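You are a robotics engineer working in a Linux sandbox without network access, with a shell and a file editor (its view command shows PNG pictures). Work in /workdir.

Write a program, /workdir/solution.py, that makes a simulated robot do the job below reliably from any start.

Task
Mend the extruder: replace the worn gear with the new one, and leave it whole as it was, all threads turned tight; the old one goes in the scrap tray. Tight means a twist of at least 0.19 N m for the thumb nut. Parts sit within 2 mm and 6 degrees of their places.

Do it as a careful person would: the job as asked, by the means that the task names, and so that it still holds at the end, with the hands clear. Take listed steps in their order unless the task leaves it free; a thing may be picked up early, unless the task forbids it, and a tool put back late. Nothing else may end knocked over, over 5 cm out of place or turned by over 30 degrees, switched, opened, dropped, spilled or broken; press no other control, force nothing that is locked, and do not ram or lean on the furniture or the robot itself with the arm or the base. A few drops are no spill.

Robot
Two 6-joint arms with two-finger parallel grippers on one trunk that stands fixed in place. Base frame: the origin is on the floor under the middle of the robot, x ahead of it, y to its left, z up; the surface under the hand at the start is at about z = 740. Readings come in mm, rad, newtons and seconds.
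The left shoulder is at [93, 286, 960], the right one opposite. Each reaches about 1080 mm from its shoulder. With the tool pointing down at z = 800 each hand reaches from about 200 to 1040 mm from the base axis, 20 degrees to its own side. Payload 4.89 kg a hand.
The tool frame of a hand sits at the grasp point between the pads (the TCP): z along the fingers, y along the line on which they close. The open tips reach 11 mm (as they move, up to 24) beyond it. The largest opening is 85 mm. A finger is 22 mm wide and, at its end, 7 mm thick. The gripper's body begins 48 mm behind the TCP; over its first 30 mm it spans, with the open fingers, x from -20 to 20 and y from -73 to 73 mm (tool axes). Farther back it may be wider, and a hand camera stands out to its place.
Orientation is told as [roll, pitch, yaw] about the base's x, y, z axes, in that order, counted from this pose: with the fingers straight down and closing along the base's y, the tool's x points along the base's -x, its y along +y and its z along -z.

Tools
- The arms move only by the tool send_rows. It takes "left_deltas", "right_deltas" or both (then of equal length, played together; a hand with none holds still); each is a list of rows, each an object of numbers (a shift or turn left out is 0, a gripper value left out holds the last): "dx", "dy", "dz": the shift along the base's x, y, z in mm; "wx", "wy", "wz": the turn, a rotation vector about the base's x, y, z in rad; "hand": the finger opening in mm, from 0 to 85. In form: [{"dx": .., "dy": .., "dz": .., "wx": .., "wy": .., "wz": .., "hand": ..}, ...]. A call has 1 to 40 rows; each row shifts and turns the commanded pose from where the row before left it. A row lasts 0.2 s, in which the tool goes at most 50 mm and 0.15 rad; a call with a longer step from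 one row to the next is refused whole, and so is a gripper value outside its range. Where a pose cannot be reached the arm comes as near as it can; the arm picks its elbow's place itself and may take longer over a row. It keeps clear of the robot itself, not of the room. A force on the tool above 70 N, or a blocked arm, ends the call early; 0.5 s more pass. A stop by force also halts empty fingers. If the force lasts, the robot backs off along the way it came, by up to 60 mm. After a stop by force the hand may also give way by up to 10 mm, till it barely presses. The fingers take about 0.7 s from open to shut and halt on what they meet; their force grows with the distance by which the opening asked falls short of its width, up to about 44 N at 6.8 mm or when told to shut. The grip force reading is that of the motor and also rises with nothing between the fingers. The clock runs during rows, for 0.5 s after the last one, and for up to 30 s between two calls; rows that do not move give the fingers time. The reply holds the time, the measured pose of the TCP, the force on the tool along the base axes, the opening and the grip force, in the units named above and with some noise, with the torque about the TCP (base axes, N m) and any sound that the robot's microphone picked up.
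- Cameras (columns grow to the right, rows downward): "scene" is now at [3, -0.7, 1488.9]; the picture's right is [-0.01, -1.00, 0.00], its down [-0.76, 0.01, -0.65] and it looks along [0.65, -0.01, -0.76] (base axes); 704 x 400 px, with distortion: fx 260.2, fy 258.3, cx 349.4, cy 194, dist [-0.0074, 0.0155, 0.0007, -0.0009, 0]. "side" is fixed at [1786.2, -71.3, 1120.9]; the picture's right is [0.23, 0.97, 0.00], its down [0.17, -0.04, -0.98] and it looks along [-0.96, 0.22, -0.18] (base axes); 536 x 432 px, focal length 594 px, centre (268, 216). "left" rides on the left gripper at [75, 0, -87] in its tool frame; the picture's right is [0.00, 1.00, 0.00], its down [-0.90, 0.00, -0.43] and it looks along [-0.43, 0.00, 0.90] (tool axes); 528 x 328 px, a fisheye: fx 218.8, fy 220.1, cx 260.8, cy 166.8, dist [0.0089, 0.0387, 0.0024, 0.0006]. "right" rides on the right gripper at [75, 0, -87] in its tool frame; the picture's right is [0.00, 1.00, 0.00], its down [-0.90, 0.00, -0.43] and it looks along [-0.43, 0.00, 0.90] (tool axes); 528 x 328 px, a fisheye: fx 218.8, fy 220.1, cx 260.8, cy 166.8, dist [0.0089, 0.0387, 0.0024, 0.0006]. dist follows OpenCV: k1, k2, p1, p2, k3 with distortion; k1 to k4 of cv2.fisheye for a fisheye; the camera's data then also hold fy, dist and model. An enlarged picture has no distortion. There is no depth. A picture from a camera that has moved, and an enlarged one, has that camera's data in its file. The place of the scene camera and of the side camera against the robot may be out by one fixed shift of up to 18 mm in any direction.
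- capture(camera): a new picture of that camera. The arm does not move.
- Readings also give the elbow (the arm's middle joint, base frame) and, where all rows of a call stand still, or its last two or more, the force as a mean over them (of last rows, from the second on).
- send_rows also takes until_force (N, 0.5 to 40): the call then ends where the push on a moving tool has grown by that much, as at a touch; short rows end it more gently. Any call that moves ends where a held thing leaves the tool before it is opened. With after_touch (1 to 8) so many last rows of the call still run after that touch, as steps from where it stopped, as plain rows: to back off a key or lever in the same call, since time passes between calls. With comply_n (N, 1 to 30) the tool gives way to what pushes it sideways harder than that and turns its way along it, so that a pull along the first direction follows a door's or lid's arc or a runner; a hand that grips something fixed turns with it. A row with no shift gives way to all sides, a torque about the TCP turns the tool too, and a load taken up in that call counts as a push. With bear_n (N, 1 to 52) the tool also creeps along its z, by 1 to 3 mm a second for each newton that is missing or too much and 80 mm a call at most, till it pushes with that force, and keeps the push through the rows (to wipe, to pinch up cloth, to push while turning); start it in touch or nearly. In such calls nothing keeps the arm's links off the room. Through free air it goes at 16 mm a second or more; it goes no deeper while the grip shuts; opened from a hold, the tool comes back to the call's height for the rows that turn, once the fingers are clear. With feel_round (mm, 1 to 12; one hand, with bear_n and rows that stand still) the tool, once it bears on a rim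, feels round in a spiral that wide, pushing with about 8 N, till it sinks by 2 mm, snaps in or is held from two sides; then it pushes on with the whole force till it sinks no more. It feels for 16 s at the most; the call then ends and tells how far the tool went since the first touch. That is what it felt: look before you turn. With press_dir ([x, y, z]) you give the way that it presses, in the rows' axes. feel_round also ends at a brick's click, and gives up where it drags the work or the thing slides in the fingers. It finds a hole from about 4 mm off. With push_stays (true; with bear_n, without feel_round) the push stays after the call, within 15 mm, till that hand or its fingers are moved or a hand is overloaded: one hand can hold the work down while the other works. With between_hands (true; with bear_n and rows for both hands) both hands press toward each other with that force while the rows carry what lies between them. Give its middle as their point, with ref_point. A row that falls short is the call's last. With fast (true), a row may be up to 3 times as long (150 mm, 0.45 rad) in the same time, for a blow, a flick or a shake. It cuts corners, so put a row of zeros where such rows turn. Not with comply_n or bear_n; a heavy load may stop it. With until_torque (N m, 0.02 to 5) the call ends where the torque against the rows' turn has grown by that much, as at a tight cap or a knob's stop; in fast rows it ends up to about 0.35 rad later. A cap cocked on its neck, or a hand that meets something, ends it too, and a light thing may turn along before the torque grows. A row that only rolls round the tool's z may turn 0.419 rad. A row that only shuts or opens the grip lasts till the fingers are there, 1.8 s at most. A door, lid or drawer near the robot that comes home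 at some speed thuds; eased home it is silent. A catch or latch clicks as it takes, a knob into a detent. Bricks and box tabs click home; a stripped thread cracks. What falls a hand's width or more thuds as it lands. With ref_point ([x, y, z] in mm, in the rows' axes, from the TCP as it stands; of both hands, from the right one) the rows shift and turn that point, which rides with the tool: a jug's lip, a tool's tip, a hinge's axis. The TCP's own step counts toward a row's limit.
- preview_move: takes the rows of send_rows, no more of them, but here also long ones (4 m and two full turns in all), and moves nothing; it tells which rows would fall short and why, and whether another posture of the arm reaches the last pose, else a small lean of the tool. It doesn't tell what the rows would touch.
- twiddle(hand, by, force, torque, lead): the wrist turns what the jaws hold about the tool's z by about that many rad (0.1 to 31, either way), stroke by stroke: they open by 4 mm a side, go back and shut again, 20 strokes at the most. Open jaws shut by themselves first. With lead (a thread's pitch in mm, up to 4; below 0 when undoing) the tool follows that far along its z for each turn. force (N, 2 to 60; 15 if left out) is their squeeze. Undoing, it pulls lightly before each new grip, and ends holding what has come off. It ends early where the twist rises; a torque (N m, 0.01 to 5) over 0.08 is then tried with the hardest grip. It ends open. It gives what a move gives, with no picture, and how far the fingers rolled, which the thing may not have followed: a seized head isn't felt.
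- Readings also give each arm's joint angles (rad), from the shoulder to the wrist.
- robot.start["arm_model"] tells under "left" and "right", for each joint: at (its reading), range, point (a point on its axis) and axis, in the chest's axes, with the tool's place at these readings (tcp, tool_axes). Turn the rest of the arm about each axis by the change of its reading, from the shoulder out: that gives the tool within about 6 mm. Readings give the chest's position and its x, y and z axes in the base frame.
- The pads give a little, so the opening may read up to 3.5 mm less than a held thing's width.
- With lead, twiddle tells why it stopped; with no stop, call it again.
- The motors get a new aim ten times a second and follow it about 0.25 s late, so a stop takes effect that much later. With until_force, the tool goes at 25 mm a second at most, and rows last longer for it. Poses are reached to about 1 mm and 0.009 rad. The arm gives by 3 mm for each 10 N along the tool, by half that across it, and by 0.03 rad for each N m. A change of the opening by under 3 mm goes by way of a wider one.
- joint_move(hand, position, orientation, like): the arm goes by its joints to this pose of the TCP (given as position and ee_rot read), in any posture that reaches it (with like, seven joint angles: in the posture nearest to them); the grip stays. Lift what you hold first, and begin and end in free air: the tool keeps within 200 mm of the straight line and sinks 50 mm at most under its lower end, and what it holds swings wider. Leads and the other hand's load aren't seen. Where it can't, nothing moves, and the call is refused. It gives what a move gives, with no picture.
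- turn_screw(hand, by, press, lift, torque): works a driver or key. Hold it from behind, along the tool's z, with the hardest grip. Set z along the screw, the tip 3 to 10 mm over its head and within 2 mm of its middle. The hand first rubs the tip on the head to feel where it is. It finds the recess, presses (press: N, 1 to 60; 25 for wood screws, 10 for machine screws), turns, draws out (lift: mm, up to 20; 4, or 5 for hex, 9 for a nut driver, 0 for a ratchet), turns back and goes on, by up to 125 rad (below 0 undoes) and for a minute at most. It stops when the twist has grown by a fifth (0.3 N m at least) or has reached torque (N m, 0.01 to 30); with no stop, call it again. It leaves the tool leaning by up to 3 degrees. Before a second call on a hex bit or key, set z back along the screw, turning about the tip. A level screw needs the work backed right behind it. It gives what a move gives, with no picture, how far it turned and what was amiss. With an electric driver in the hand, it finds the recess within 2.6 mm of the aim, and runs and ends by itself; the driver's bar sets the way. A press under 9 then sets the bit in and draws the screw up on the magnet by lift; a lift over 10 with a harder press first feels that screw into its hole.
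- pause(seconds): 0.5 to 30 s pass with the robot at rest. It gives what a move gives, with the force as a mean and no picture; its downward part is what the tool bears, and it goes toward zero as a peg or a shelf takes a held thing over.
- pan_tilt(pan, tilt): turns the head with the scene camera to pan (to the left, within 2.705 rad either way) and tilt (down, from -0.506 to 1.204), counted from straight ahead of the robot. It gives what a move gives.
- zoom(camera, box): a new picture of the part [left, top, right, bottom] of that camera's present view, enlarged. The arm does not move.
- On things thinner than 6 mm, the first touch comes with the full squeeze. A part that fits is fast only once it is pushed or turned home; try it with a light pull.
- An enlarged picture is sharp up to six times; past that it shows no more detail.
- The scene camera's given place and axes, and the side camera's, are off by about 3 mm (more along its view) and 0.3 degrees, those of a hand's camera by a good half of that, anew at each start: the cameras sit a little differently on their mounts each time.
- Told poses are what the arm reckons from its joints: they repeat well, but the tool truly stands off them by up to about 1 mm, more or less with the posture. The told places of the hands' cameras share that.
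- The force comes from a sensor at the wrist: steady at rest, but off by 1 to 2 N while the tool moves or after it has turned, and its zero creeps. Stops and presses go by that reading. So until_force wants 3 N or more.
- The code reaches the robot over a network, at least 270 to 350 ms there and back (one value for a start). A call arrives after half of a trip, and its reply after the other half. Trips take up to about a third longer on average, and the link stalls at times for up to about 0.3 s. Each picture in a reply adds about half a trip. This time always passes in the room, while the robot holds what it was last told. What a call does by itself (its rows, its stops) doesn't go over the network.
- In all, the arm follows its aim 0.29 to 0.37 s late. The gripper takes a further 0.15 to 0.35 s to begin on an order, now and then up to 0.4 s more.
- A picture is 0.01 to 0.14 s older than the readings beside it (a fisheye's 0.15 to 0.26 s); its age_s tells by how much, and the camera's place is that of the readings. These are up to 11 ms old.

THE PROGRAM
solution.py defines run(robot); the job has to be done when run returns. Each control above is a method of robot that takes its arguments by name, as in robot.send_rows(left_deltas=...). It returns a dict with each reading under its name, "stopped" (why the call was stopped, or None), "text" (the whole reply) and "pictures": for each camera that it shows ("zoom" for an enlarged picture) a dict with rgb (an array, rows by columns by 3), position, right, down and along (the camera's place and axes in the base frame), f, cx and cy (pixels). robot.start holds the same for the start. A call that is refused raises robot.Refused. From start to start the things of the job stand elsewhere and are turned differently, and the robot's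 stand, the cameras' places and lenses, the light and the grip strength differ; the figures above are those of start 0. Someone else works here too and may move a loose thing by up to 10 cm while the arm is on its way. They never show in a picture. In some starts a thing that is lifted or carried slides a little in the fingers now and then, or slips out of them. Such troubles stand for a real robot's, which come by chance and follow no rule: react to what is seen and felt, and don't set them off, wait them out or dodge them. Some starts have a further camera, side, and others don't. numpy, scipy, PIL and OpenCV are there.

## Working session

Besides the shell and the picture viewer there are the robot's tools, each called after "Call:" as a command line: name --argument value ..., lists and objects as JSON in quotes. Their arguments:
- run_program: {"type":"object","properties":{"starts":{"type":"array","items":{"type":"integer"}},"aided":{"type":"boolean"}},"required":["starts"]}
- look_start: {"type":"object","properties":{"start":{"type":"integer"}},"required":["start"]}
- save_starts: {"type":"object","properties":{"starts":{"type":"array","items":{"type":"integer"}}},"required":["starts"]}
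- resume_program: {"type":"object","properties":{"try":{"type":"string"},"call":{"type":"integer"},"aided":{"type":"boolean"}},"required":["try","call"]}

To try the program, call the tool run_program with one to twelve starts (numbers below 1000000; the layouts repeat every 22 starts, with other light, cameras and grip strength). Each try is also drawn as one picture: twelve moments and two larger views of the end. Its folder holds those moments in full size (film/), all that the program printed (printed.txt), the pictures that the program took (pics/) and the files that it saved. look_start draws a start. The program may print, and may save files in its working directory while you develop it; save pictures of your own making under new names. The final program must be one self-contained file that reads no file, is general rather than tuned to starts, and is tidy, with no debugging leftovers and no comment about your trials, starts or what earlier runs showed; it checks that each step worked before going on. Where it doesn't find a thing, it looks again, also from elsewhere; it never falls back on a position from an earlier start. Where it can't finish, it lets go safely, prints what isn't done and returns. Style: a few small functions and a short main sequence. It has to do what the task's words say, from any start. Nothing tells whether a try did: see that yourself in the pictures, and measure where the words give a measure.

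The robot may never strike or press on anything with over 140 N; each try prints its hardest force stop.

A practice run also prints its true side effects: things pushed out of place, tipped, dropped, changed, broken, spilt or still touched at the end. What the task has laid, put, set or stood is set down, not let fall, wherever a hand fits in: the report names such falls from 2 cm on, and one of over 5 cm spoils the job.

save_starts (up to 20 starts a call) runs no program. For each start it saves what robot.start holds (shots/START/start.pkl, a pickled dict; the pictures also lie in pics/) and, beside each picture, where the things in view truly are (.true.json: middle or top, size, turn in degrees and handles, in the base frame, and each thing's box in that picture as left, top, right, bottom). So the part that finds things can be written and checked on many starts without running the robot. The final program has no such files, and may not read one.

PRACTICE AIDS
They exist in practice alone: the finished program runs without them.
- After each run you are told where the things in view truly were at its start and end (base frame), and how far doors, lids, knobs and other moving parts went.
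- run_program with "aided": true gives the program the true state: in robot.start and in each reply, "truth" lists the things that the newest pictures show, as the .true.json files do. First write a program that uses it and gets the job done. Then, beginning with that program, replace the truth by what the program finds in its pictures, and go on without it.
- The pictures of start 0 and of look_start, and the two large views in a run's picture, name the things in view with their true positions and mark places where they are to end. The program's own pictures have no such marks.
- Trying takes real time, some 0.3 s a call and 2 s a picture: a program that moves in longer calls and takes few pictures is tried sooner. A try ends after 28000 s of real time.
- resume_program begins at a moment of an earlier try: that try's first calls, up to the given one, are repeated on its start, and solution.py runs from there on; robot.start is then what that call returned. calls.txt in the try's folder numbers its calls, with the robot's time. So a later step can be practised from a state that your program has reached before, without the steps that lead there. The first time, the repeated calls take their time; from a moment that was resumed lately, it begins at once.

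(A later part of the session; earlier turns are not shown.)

View /workdir/pics/m_scene0.png

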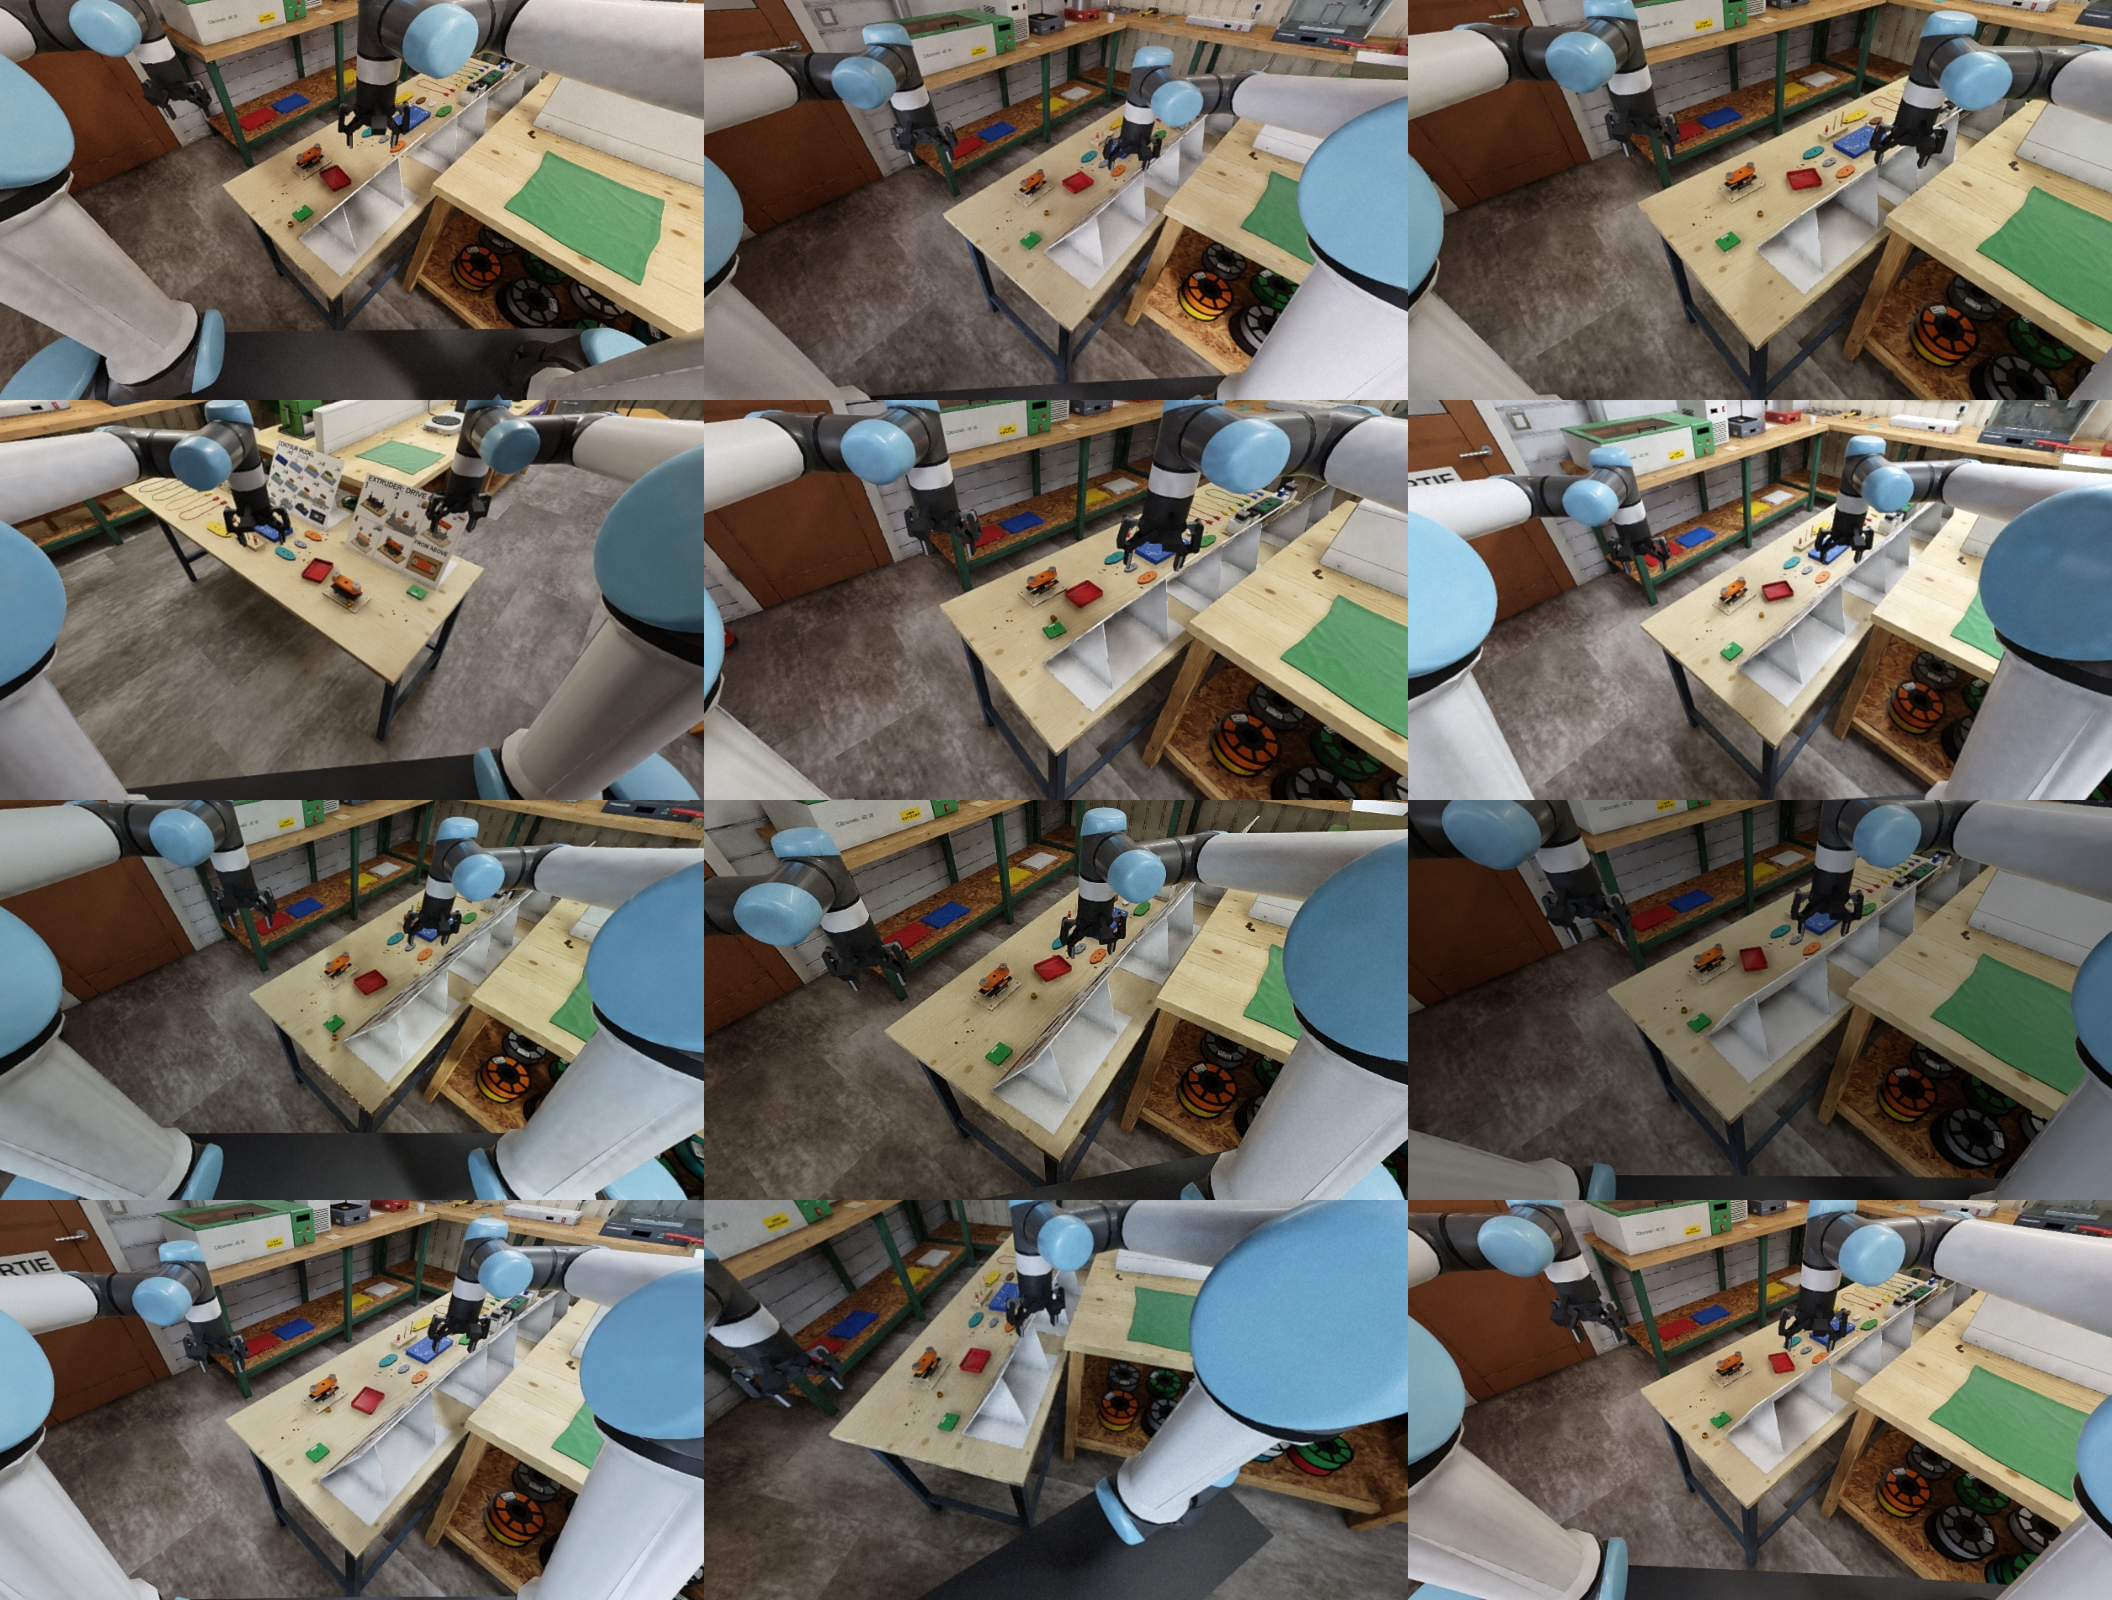

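```bash
cd /workdir && cat > dev/base.py <<'E'
import numpy as np, cv2, pickle
from scipy.spatial.transform import Rotation as Rot
R0=np.diag([-1.,1.,-1.])
class Arm:
    def __init__(s,robot,side):
        s.robot=robot; s.side=side; s.r=robot.start
    @property
    def pos(s): return np.array(s.r[s.side+'_position'],float)
    @property
    def rot(s): return Rot.from_euler('xyz',s.r[s.side+'_ee_rot'])
    @property
    def force(s): return np.array(s.r[s.side+'_force'],float)
    @property
    def width(s): return s.r[s.side+'_grip_width']
    def show(s,tag=''):
        r=s.r;h=s.side
        print(tag,'t',r['time'],'p',r[h+'_position'],'rot',r[h+'_ee_rot'],'F',r[h+'_force'],'M',r[h+'_moment'],'w',r[h+'_grip_width'],'g',r[h+'_grasp_force'],'q',r[h+'_joint angles'],'stop',r['stopped'])
    def rows(s,rows,**k):
        s.r=s.robot.send_rows(**{s.side+'_deltas':rows},**k); return s.r
    def go(s,p,yaw=None,rot=None,hand=None,step=45,**k):
        if rot is None: rot=s.rot if yaw is None else Rot.from_euler('z',yaw)
        d=np.array(p,float)-s.pos; w=(rot*s.rot.inv()).as_rotvec()
        n=int(max(1,np.ceil(np.linalg.norm(d)/step),np.ceil(np.linalg.norm(w)/0.14)))
        row=dict(zip(['dx','dy','dz','wx','wy','wz'],[float(x) for x in np.r_[d,w]/n]))
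        if hand is not None: row['hand']=hand
        rows=[row]*n+[{}]
        while rows:
            s.rows(rows[:40],**k); rows=rows[40:]
            if s.r['stopped']: break
        return s.r
    def grip(s,w): return s.rows([{'hand':w},{},{}])
def things(r,name): return [t for t in r['truth'] if t['name']==name] if isinstance(r['truth'],list) else [t for t in r['truth']['things'] if t['name']==name]
def project(pic,P):
    P=np.asarray(P,float)-pic['position']
    x,y,z=P@pic['right'],P@pic['down'],P@pic['along']
    if pic.get('model')=='fisheye':
        r=np.hypot(x,y); t=np.arctan2(r,z); k=pic['dist']
        s=t*(1+k[0]*t**2+k[1]*t**4+k[2]*t**6+k[3]*t**8)/np.maximum(r,1e-9); a,b=x*s,y*s
    else:
        a,b=x/z,y/z
        if pic.get('model')=='radial':
            k1,k2,p1,p2,k3=pic['dist']; r2=a*a+b*b; s=1+k1*r2+k2*r2**2+k3*r2**3
            a,b=a*s+2*p1*a*b+p2*(r2+2*a*a),b*s+p1*(r2+2*b*b)+2*p2*a*b
    return np.stack([pic['f']*a+pic['cx'],pic.get('fy',pic['f'])*b+pic['cy']],-1)
E
cat dev/base.py > solution.py; cat >> solution.py <<'E'
def run(robot):
    print(robot.start['truth'])
    L=Arm(robot,'left')
    c=np.array(things(robot.start,'extruder cover')[0]['centre'])
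    g=np.array(things(robot.start,'new gear')[0]['centre'])
    lf=np.array(things(robot.start,'leaflet')[0]['centre'])
    side=robot.start['pictures']['side']
    def zoom(cam,pic,P,hw,hh=None):
        hh=hh or hw
        u,v=project(pic,P)
        r=robot.zoom(camera=cam,box=[int(u-hw),int(v-hh),int(u+hw),int(v+hh)])
        z=r['pictures']['zoom']
        print({k:(v if k!='rgb' else v.shape) for k,v in z.items()}, r['time'])
        return r
    r=zoom('side',side,lf,110,90); print(r['text']); print(r.keys())
    zoom('side',side,c-[0,0,20],45)
    zoom('scene',robot.start['pictures']['scene'],c-[0,0,20],58,33)
    L.go(c+[0,0,160],yaw=0); L.show(); print(L.r['text'],L.r['pictures'].keys())
    p=robot.capture(camera='left')['pictures']['left']
    zoom('left',p,c,70)
    L.go(c+[0,0,80],yaw=-np.radians(135)); L.show()
    p=robot.capture(camera='left')['pictures']['left']
    zoom('left',p,c,110,70)
    # leaflet
    rot=Rot.from_euler('z',-np.radians(135))*Rot.from_euler('y',-np.radians(40))
    L.go(c+[-40,-60,160],rot=rot); L.show()
    p=robot.capture(camera='left')['pictures']['left']
    zoom('left',p,lf,170,110)
    for dx in (-135,0,135):
        for dz in (-60,50):
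            try: zoom('left',p,lf+dx*np.array([-.707,.707,0])+[0,0,dz]+np.array([.707,.707,0])*(30-dz*.4),62,55)
            except Exception as e: print(e)
    L.go(c+[0,0,160],yaw=-np.radians(90))
    L.go(g+[0,0,160],yaw=-np.radians(90)); L.show()
    L.go(g+[0,10,50]); L.show()
    p=robot.capture(camera='left')['pictures']['left']
    zoom('left',p,g,44,28)
E
```

```text
(no output)
```

Call:
run_program --starts '[1]' --aided true

```text
start 1: the program crashed; ended at 0 s after 1 calls; force stops 0; side effects: none; picture: runs/004_start1/film.png
truly, at the start (base frame, mm): new gear middle [704.0, -11.0, 749.0], turned 80.0 degrees; extruder cover middle [831.0, 39.0, 804.0], turned 135.0 degrees; thumb nut middle [861.0, 8.0, 817.0], turned 135.0 degrees; thumb nut middle [800.0, 69.0, 817.0], turned 135.0 degrees; worn gear middle [831.0, 39.0, 787.0], turned 135.0 degrees; scrap top [869.0, -144.0, 744.0], turned 125.0 degrees; leaflet middle [615.0, -212.0, 873.0], turned 134.0 degrees; scrap tray middle [869.0, -144.0, 751.0], turned 125.0 degrees; spare part holder middle [583.0, 46.0, 750.0], turned 135.0 degrees; contour slice middle [946.0, -331.0, 745.0], turned 135.0 degrees
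truly, at the end (base frame, mm): new gear middle [704.0, -11.0, 749.0], turned 80.0 degrees; extruder cover middle [831.0, 39.0, 804.0], turned 135.0 degrees; thumb nut middle [861.0, 8.0, 817.0], turned 135.0 degrees; thumb nut middle [800.0, 69.0, 817.0], turned 135.0 degrees; worn gear middle [831.0, 39.0, 787.0], turned 135.0 degrees; scrap top [869.0, -144.0, 744.0], turned 125.0 degrees; leaflet middle [615.0, -212.0, 873.0], turned 134.0 degrees; scrap tray middle [869.0, -144.0, 751.0], turned 125.0 degrees; spare part holder middle [583.0, 46.0, 750.0], turned 135.0 degrees; contour slice middle [946.0, -331.0, 745.0], turned 135.0 degrees
[{'name': 'new gear', 'centre': [704.0, -11.0, 749.0], 'size': [20.0, 20.0, 18.0], 'yaw': 80.0, 'tilt': 0, 'foot_top_z': [740.0, 758.0]}, {'name': 'extruder cover', 'centre': [831.0, 39.0, 804.0], 'size': [108.0, 38.0, 11.0], 'yaw': 135.0, 'tilt': 0, 'foot_top_z': [799.0, 810.0]}, {'name': 'thumb nut', 'centre': [861.0, 8.0, 817.0], 'size': [26.0, 26.0, 14.0], 'yaw': 135.0, 'tilt': 0, 'foot_top_z': [810.0, 824.0]}, {'name': 'thumb nut', 'centre': [800.0, 69.0, 817.0], 'size': [26.0, 26.0, 14.0], 'yaw': 135.0, 'tilt': 0, 'foot_top_z': [810.0, 824.0]}, {'name': 'worn gear', 'centre': [831.0, 39.0, 787.0], 'size': [20.0, 20.0, 18.0], 'yaw': 135.0, 'tilt': 0, 'foot_top_z': [778.0, 796.0]}, {'name': 'scrap', 'top': [869.0, -144.0, 744.0], 'size': [104.0, 79.0], 'yaw': 125.0}, {'name': 'leaflet', 'centre': [615.0, -212.0, 873.0], 'size': [420.0, 193.0, 265.0], 'yaw': 134.0, 'tilt': 0, 'foot_top_z': [740.0, 1005.0]}, {'name': 'scrap tray', 'centre': [869.0, -144.0, 751.0], 'size': [110.0, 85.0, 22.0], 'yaw': 125.0, 'tilt': 0, 'foot_top_z': [740.0, 762.0]}, {'name': 'spare part holder', 'centre': [583.0, 46.0, 750.0], 'size': [60.0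, 48.0, 20.0], 'yaw': 135.0, 'tilt': 0, 'foot_top_z': [740.0, 760.0]}, {'name': 'contour slice', 'centre': [946.0, -331.0, 745.0], 'size': [94.0, 42.0, 10.0], 'yaw': 135.0, 'tilt': 0, 'foot_top_z': [740.0, 750.0]}]
Traceback (most recent call last):
  File "solution.py", line 59, in run
    r=zoom('side',side,lf,110,90); print(r['text']); print(r.keys())
  File "solution.py", line 55, in zoom
    r=robot.zoom(camera=cam,box=[int(u-hw),int(v-hh),int(u+hw),int(v+hh)])
Refused: -1 is not a number from 0 to 536
```

```bash
cd /workdir && sed -i 's/box=\[int(u-hw),int(v-hh),int(u+hw),int(v+hh)\]/box=[max(0,int(u-hw)),max(0,int(v-hh)),min(pic["rgb"].shape[1],int(u+hw)),min(pic["rgb"].shape[0],int(v+hh))]/' solution.py
```

```text
(no output)
```

Call:
run_program --starts '[1]' --aided true

```text
start 1: the program crashed; ended at 1 s after 1 calls; force stops 0; side effects: none; picture: runs/005_start1/film.png
truly, at the start (base frame, mm): new gear middle [704.0, -11.0, 749.0], turned 80.0 degrees; extruder cover middle [831.0, 39.0, 804.0], turned 135.0 degrees; thumb nut middle [861.0, 8.0, 817.0], turned 135.0 degrees; thumb nut middle [800.0, 69.0, 817.0], turned 135.0 degrees; worn gear middle [831.0, 39.0, 787.0], turned 135.0 degrees; scrap top [869.0, -144.0, 744.0], turned 125.0 degrees; leaflet middle [615.0, -212.0, 873.0], turned 134.0 degrees; scrap tray middle [869.0, -144.0, 751.0], turned 125.0 degrees; spare part holder middle [583.0, 46.0, 750.0], turned 135.0 degrees; contour slice middle [946.0, -331.0, 745.0], turned 135.0 degrees
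truly, at the end (base frame, mm): new gear middle [704.0, -11.0, 749.0], turned 80.0 degrees; extruder cover middle [831.0, 39.0, 804.0], turned 135.0 degrees; thumb nut middle [861.0, 8.0, 817.0], turned 135.0 degrees; thumb nut middle [800.0, 69.0, 817.0], turned 135.0 degrees; worn gear middle [831.0, 39.0, 787.0], turned 135.0 degrees; scrap top [869.0, -144.0, 744.0], turned 125.0 degrees; leaflet middle [615.0, -212.0, 873.0], turned 134.0 degrees; scrap tray middle [869.0, -144.0, 751.0], turned 125.0 degrees; spare part holder middle [583.0, 46.0, 750.0], turned 135.0 degrees; contour slice middle [946.0, -331.0, 745.0], turned 135.0 degrees
[{'name': 'new gear', 'centre': [704.0, -11.0, 749.0], 'size': [20.0, 20.0, 18.0], 'yaw': 80.0, 'tilt': 0, 'foot_top_z': [740.0, 758.0]}, {'name': 'extruder cover', 'centre': [831.0, 39.0, 804.0], 'size': [108.0, 38.0, 11.0], 'yaw': 135.0, 'tilt': 0, 'foot_top_z': [799.0, 810.0]}, {'name': 'thumb nut', 'centre': [861.0, 8.0, 817.0], 'size': [26.0, 26.0, 14.0], 'yaw': 135.0, 'tilt': 0, 'foot_top_z': [810.0, 824.0]}, {'name': 'thumb nut', 'centre': [800.0, 69.0, 817.0], 'size': [26.0, 26.0, 14.0], 'yaw': 135.0, 'tilt': 0, 'foot_top_z': [810.0, 824.0]}, {'name': 'worn gear', 'centre': [831.0, 39.0, 787.0], 'size': [20.0, 20.0, 18.0], 'yaw': 135.0, 'tilt': 0, 'foot_top_z': [778.0, 796.0]}, {'name': 'scrap', 'top': [869.0, -144.0, 744.0], 'size': [104.0, 79.0], 'yaw': 125.0}, {'name': 'leaflet', 'centre': [615.0, -212.0, 873.0], 'size': [420.0, 193.0, 265.0], 'yaw': 134.0, 'tilt': 0, 'foot_top_z': [740.0, 1005.0]}, {'name': 'scrap tray', 'centre': [869.0, -144.0, 751.0], 'size': [110.0, 85.0, 22.0], 'yaw': 125.0, 'tilt': 0, 'foot_top_z': [740.0, 762.0]}, {'name': 'spare part holder', 'centre': [583.0, 46.0, 750.0], 'size': [60.0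, 48.0, 20.0], 'yaw': 135.0, 'tilt': 0, 'foot_top_z': [740.0, 760.0]}, {'name': 'contour slice', 'centre': [946.0, -331.0, 745.0], 'size': [94.0, 42.0, 10.0], 'yaw': 135.0, 'tilt': 0, 'foot_top_z': [740.0, 750.0]}]
Traceback (most recent call last):
  File "solution.py", line 59, in run
    r=zoom('side',side,lf,110,90); print(r['text']); print(r.keys())
  File "solution.py", line 57, in zoom
    print({k:(v if k!='rgb' else v.shape) for k,v in z.items()}, r['time'])
                                                                 ~^^^^^^^^
KeyError: 'time'
```

```bash
cd /workdir && sed -i "s/, r\['time'\])$/)/; s/^    print(robot.start\['truth'\])//" solution.py
```

```text
(no output)
```

Call:
run_program --starts '[1]' --aided true

```text
start 1: the program ran to its end; ended at 25 s after 23 calls; force stops 0; side effects: none; picture: runs/006_start1/film.png
truly, at the start (base frame, mm): new gear middle [704.0, -11.0, 749.0], turned 80.0 degrees; extruder cover middle [831.0, 39.0, 804.0], turned 135.0 degrees; thumb nut middle [861.0, 8.0, 817.0], turned 135.0 degrees; thumb nut middle [800.0, 69.0, 817.0], turned 135.0 degrees; worn gear middle [831.0, 39.0, 787.0], turned 135.0 degrees; scrap top [869.0, -144.0, 744.0], turned 125.0 degrees; leaflet middle [615.0, -212.0, 873.0], turned 134.0 degrees; scrap tray middle [869.0, -144.0, 751.0], turned 125.0 degrees; spare part holder middle [583.0, 46.0, 750.0], turned 135.0 degrees; contour slice middle [946.0, -331.0, 745.0], turned 135.0 degrees
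truly, at the end (base frame, mm): new gear middle [704.0, -11.0, 749.0], turned 80.0 degrees; extruder cover middle [831.0, 39.0, 804.0], turned 135.0 degrees; thumb nut middle [861.0, 8.0, 817.0], turned 135.0 degrees; thumb nut middle [800.0, 69.0, 817.0], turned 135.0 degrees; worn gear middle [831.0, 39.0, 787.0], turned 135.0 degrees; scrap top [869.0, -144.0, 744.0], turned 125.0 degrees; spare part holder middle [583.0, 46.0, 750.0], turned 135.0 degrees; leaflet middle [615.0, -212.0, 873.0], turned 134.0 degrees; scrap tray middle [869.0, -144.0, 751.0], turned 125.0 degrees; contour slice middle [1001.0, -276.0, 745.0], turned 135.0 degrees; contour slice middle [946.0, -331.0, 745.0], turned 135.0 degrees; contour slice middle [1058.0, -217.0, 745.0], turned 135.0 degrees
.239, 1.267, 0.0, 0.058, 1.037, 1.124, -2.176] stop None
{'position': array([873.9,  71. , 981.6]), 'right': array([ 7.112e-01, -7.030e-01,  5.000e-04]), 'down': array([-0.3956, -0.3995,  0.827 ]), 'along': array([-0.5812, -0.5884, -0.5621]), 'f': 225.6, 'cx': 247.4, 'cy': 162.9, 'age_s': 0.21, 'rgb': (528, 528, 3)}
{'position': array([873.9,  71. , 981.6]), 'right': array([ 7.112e-01, -7.030e-01,  6.000e-04]), 'down': array([-0.3956, -0.3995,  0.827 ]), 'along': array([-0.5812, -0.5884, -0.5622]), 'f': 741.7, 'cx': -76.0, 'cy': 157.9, 'age_s': 0.23, 'rgb': (528, 528, 3)}
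{'position': array([873.9,  71. , 981.7]), 'right': array([ 7.112e-01, -7.030e-01,  6.000e-04]), 'down': array([-0.3957, -0.3995,  0.827 ]), 'along': array([-0.5811, -0.5884, -0.5622]), 'f': 647.7, 'cx': -69.6, 'cy': -88.5, 'age_s': 0.21, 'rgb': (528, 528, 3)}
{'position': array([873.9,  71. , 981.6]), 'right': array([ 7.111e-01, -7.030e-01,  6.000e-04]), 'down': array([-0.3957, -0.3995,  0.827 ]), 'along': array([-0.5812, -0.5884, -0.5622]), 'f': 865.3, 'cx': 227.0, 'cy': 145.7, 'age_s': 0.217, 'rgb': (528, 528, 3)}
{'position': array([873.9,  71. , 981.6]), 'right': array([ 7.112e-01, -7.030e-01,  6.000e-04]), 'down': array([-0.3957, -0.3995,  0.827 ]), 'along': array([-0.5812, -0.5884, -0.5622]), 'f': 769.1, 'cx': 226.8, 'cy': -135.2, 'age_s': 0.207, 'rgb': (528, 528, 3)}
{'position': array([873.9,  71. , 981.6]), 'right': array([ 7.112e-01, -7.030e-01,  6.000e-04]), 'down': array([-0.3957, -0.3995,  0.827 ]), 'along': array([-0.5811, -0.5884, -0.5622]), 'f': 779.2, 'cx': 555.8, 'cy': 151.4, 'age_s': 0.217, 'rgb': (528, 528, 3)}
{'position': array([873.9,  71. , 981.6]), 'right': array([ 7.112e-01, -7.030e-01,  6.000e-04]), 'down': array([-0.3957, -0.3995,  0.827 ]), 'along': array([-0.5811, -0.5884, -0.5622]), 'f': 686.7, 'cx': 555.9, 'cy': -108.8, 'age_s': 0.234, 'rgb': (528, 528, 3)}
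 t 21.8 p [704.2, -11.4, 908.9] rot [0.0, 0.002, -1.573] F [4.1, -0.4, -2.7] M [0.07, 0.67, -0.05] w 85.2 g 0.0 q [0.417, 0.752, 0.0, 1.127, 1.88, 1.573, -1.155] stop None
 t 23.7 p [703.4, -0.7, 798.6] rot [-0.002, 0.002, -1.573] F [3.8, -0.2, -2.6] M [0.03, 0.63, -0.04] w 85.2 g 0.2 q [0.405, 0.852, 0.0, 1.251, 2.101, 1.573, -1.168] stop None
{'position': array([702.2,  73.9, 885.8]), 'right': array([ 1.    , -0.0014, -0.001 ]), 'down': array([-9.000e-04, -9.033e-01,  4.291e-01]), 'along': array([-0.0015, -0.4291, -0.9033]), 'f': 1272.0, 'cx': 250.2, 'cy': 119.4, 'age_s': 0.212, 'rgb': (528, 528, 3)}
```

```bash
cd /workdir; ls runs/006_start1 runs/006_start1/pics; cat runs/006_start1/printed.txt | cut -c1-600; cat runs/006_start1/calls.txt | cut -c1-200
```

```text
runs/006_start1:
calls.txt
film
film.png
pics
printed.txt
solution.py

runs/006_start1/pics:
000_left.json
000_left.png
000_right.json
000_right.png
000_scene.json
000_scene.png
000_side.json
000_side.png
001_zoom.json
001_zoom.png
002_zoom.json
002_zoom.png
003_zoom.json
003_zoom.png
005_left.json
005_left.png
006_zoom.json
006_zoom.png
009_left.json
009_left.png
011_zoom.json
011_zoom.png
013_left.json
013_left.png
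014_zoom.json
014_zoom.png
015_zoom.json
015_zoom.png
016_zoom.json
016_zoom.png
017_zoom.json
017_zoom.png
019_zoom.json
019_zoom.png
020_zoom.json
020_zoom.png
021_zoom.json
021_zoom.png
026_left.json
026_left.png
027_zoom.json
027_zoom.png
{'position': array([1492.5,  -18.7, 1176.9]), 'right': array([0.0848, 0.9964, 0.    ]), 'down': array([ 0.3691, -0.0314, -0.9289]), 'along': array([-0.9255,  0.0788, -0.3704]), 'f': 1302.9, 'cx': 643.2, 'cy': 268.8, 'age_s': 0.121, 'rgb': (432, 536, 3)}
2.40 times; it has an f, cx and cy of its own
dict_keys(['stopped', 'text', '2.40 times; it has an f, cx and cy of its own', 'truth', 'pictures'])
{'position': array([1492.5,  -18.7, 1176.9]), 'right': array([0.0848, 0.9964, 0.    ]), 'down': array([ 0.3691, -0.0314, -0.9289]), 'along': array([-0.9255,  0.0788, -0.3704]), 'f': 2605.9, 'cx': 268.0, 'cy': -187.2, 'age_s': 0.111, 'rgb': (432, 536, 3)}
{'position': array([  10. ,   -4.2, 1499.6]), 'right': array([-0.0444, -0.999 ,  0.    ]), 'down': array([-0.6812,  0.0303, -0.7314]), 'along': array([ 0.7307, -0.0325, -0.6819]), 'f': 1631.5, 'cx': 473.4, 'cy': 252.5, 'age_s': 0.117, 'rgb': (397, 704, 3)}
 t 4.2 p [830.3, 38.6, 964.1] rot [0.0, 0.002, 0.0] F [0.0, 0.3, 0.1] M [-0.06, 0.03, -0.01] w 85.2 g 0.1 q [0.304, 1.0, 0.0, 0.527, 1.527, 1.571, 0.304] stop None
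time: 4.2
left_position: [830.3, 38.6, 964.1]
left_ee_rot: [0.0, 0.002, 0.0]
left_force: [0.0, 0.3, 0.1]
left_moment: [-0.06, 0.03, -0.01]
left_grip_width: 85.2
left_grasp_force: 0.1
left_joint angles: [0.304, 1.0, 0.0, 0.527, 1.527, 1.571, 0.304]
left_elbow: [398.9, 306.9, 1190.0]
right_position: [610.4, -237.8, 1026.5]
right_ee_rot: [0.0, 0.0, -0.002]
right_force: [-0.7, 0.4, -0.3]
right_moment: [-0.06, -0.08, 0.01]
right_grip_width: 85.2
right_grasp_force: 0.0
right_joint angles: [0.087, 0.206, 0.0, 1.641, 1.847, 1.571, 0.087]
right_elbow: [145.8, -405.9, 1376.0]
left joints allow a turn about the tool's z of: [3.316, -2.618]
chest position: [0.2, -0.0, 959.9]
chest axes: [[1.0, -0.0001, 0.0001], [0.0001, 1.0, -0.0001], [-0.0001, 0.0001, 1.0]]
head pan, tilt: [-0.044, 0.75] dict_keys([])
{'position': array([ 753.7,   39.1, 1050.8]), 'right': array([-2.e-04,  1.e+00, -3.e-04]), 'down': array([9.030e-01, 2.000e-04, 4.296e-01]), 'along': array([ 4.296e-01, -2.000e-04, -9.030e-01]), 'f': 742.9, 'cx': 267.1, 'cy': 387.6, 'age_s': 0.202, 'rgb': (528, 528, 3)}
 t 9.9 p [830.5, 39.4, 884.1] rot [-0.002, -0.002, -2.358] F [4.9, -0.9, -3.0] M [0.11, 0.8, -0.06] w 85.2 g 0.1 q [0.302, 1.018, 0.0, 0.698, 1.714, 1.571, -2.056] stop None
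{'position': array([882.2,  92.2, 970.4]), 'right': array([ 0.7061, -0.7081, -0.0026]), 'down': array([-0.6377, -0.6375,  0.4323]), 'along': array([-0.3078, -0.3036, -0.9017]), 'f': 463.1, 'cx': 257.6, 'cy': 281.1, 'age_s': 0.23, 'rgb': (528, 528, 3)}
 t 13.0 p [799.4, -6.2, 944.9] rot [0.002, -0.527, -2.351] F [6.3, -0.4, -4.2] M [-0.19, 1.1, -0.45] w 85.2 g 0.0 q [0.239, 1.267, 0.0, 0.058, 1.037, 1.124, -2.176] stop None
{'position': array([873.9,  71. , 981.6]), 'right': array([ 7.112e-01, -7.030e-01,  5.000e-04]), 'down': array([-0.3956, -0.3995,  0.827 ]), 'along': array([-0.5812, -0.5884, -0.5621]), 'f': 225.6, 'cx': 247.4, 'cy': 162.9, 'age_s': 0.21, 'rgb': (528, 528, 3)}
{'position': array([873.9,  71. , 981.6]), 'right': array([ 7.112e-01, -7.030e-01,  6.000e-04]), 'down': array([-0.3956, -0.3995,  0.827 ]), 'along': array([-0.5812, -0.5884, -0.5622]), 'f': 741.7, 'cx': -76.0, 'cy': 157.9, 'age_s': 0.23, 'rgb': (528, 528, 3)}
{'position': array([873.9,  71. , 981.7]), 'right': array([ 7.112e-01, -7.030e-01,  6.000e-04]), 'down': array([-0.3957, -0.3995,  0.827 ]), 'along': array([-0.5811, -0.5884, -0.5622]), 'f': 647.7, 'cx': -69.6, 'cy': -88.5, 'age_s': 0.21, 'rgb': (528, 528, 3)}
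{'position': array([873.9,  71. , 981.6]), 'right': array([ 7.111e-01, -7.030e-01,  6.000e-04]), 'down': array([-0.3957, -0.3995,  0.827 ]), 'along': array([-0.5812, -0.5884, -0.5622]), 'f': 865.3, 'cx': 227.0, 'cy': 145.7, 'age_s': 0.217, 'rgb': (528, 528, 3)}
{'position': array([873.9,  71. , 981.6]), 'right': array([ 7.112e-01, -7.030e-01,  6.000e-04]), 'down': array([-0.3957, -0.3995,  0.827 ]), 'along': array([-0.5812, -0.5884, -0.5622]), 'f': 769.1, 'cx': 226.8, 'cy': -135.2, 'age_s': 0.207, 'rgb': (528, 528, 3)}
{'position': array([873.9,  71. , 981.6]), 'right': array([ 7.112e-01, -7.030e-01,  6.000e-04]), 'down': array([-0.3957, -0.3995,  0.827 ]), 'along': array([-0.5811, -0.5884, -0.5622]), 'f': 779.2, 'cx': 555.8, 'cy': 151.4, 'age_s': 0.217, 'rgb': (528, 528, 3)}
{'position': array([873.9,  71. , 981.6]), 'right': array([ 7.112e-01, -7.030e-01,  6.000e-04]), 'down': array([-0.3957, -0.3995,  0.827 ]), 'along': array([-0.5811, -0.5884, -0.5622]), 'f': 686.7, 'cx': 555.9, 'cy': -108.8, 'age_s': 0.234, 'rgb': (528, 528, 3)}
 t 21.8 p [704.2, -11.4, 908.9] rot [0.0, 0.002, -1.573] F [4.1, -0.4, -2.7] M [0.07, 0.67, -0.05] w 85.2 g 0.0 q [0.417, 0.752, 0.0, 1.127, 1.88, 1.573, -1.155] stop None
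 t 23.7 p [703.4, -0.7, 798.6] rot [-0.002, 0.002, -1.573] F [3.8, -0.2, -2.6] M [0.03, 0.63, -0.04] w 85.2 g 0.2 q [0.405, 0.852, 0.0, 1.251, 2.101, 1.573, -1.168] stop None
{'position': array([702.2,  73.9, 885.8]), 'right': array([ 1.    , -0.0014, -0.001 ]), 'down': array([-9.000e-04, -9.033e-01,  4.291e-01]), 'along': array([-0.0015, -0.4291, -0.9033]), 'f': 1272.0, 'cx': 250.2, 'cy': 119.4, 'age_s': 0.212, 'rgb': (528, 528, 3)}
1 0.2 s zoom
2 0.7 s zoom
3 1.2 s zoom
4 4.2 s send_rows
5 4.6 s capture
6 5.1 s zoom
7 9.9 s send_rows
8 10.4 s capture
9 10.9 s zoom
10 13.0 s send_rows
11 13.4 s capture
12 14.0 s zoom
13 14.5 s zoom
14 15.0 s zoom
15 15.5 s zoom
16 16.0 s zoom
17 16.5 s zoom
18 17.1 s zoom
19 19.8 s send_rows
20 21.8 s send_rows
21 23.7 s send_rows
22 24.1 s capture
23 24.7 s zoom
```

View /workdir/runs/006_start1/film.png

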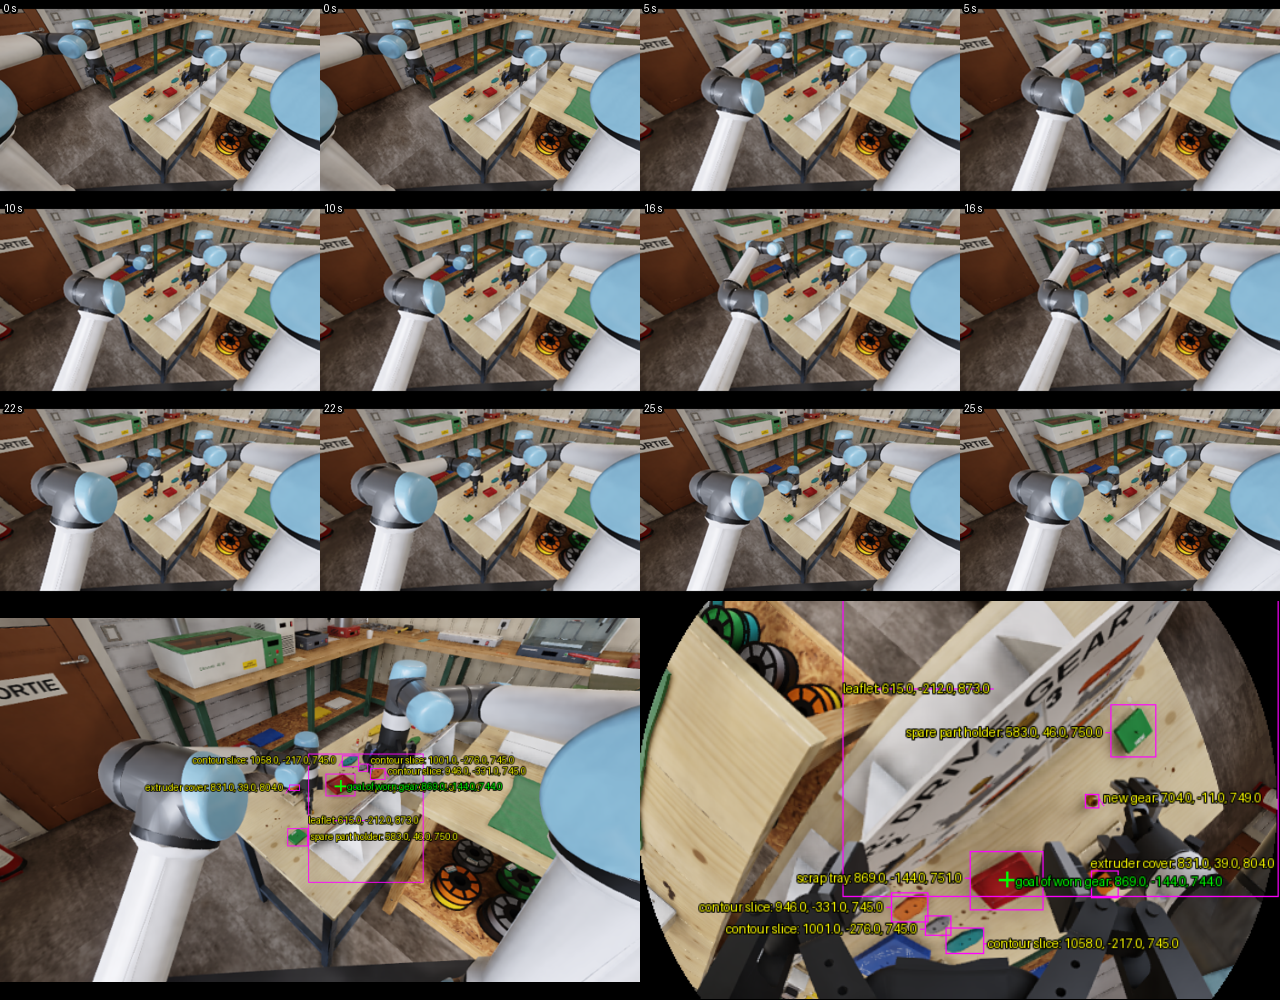

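```bash
cd /workdir && cat > dev/mont.py <<'E'
import sys
from PIL import Image, ImageDraw
out=sys.argv[1]; nc=int(sys.argv[2]); fs=sys.argv[3:]
rot=0
ims=[]
for f in fs:
    if f=='-r': rot=180-rot; continue
    m=Image.open(f).convert('RGB').rotate(rot)
    ImageDraw.Draw(m).text((3,3),'/'.join(f.split('/')[-3:]).replace('/pics',''),fill=(255,255,0),stroke_width=1,stroke_fill=(0,0,0))
    ims.append(m)
w=max(m.width for m in ims); h=max(m.height for m in ims)
W=Image.new('RGB',(min(nc,len(ims))*w,-(-len(ims)//nc)*h))
for i,m in enumerate(ims): W.paste(m,((i%nc)*w,(i//nc)*h))
W.save(out)
E
P=runs/006_start1/pics; python3 dev/mont.py pics/a.png 3 -r $P/016_zoom.png $P/019_zoom.png $P/021_zoom.png $P/015_zoom.png $P/017_zoom.png $P/020_zoom.png
python3 dev/mont.py pics/b.png 3 $P/001_zoom.png $P/002_zoom.png $P/006_zoom.png $P/011_zoom.png $P/027_zoom.png $P/009_left.png
```

```text
(no output)
```

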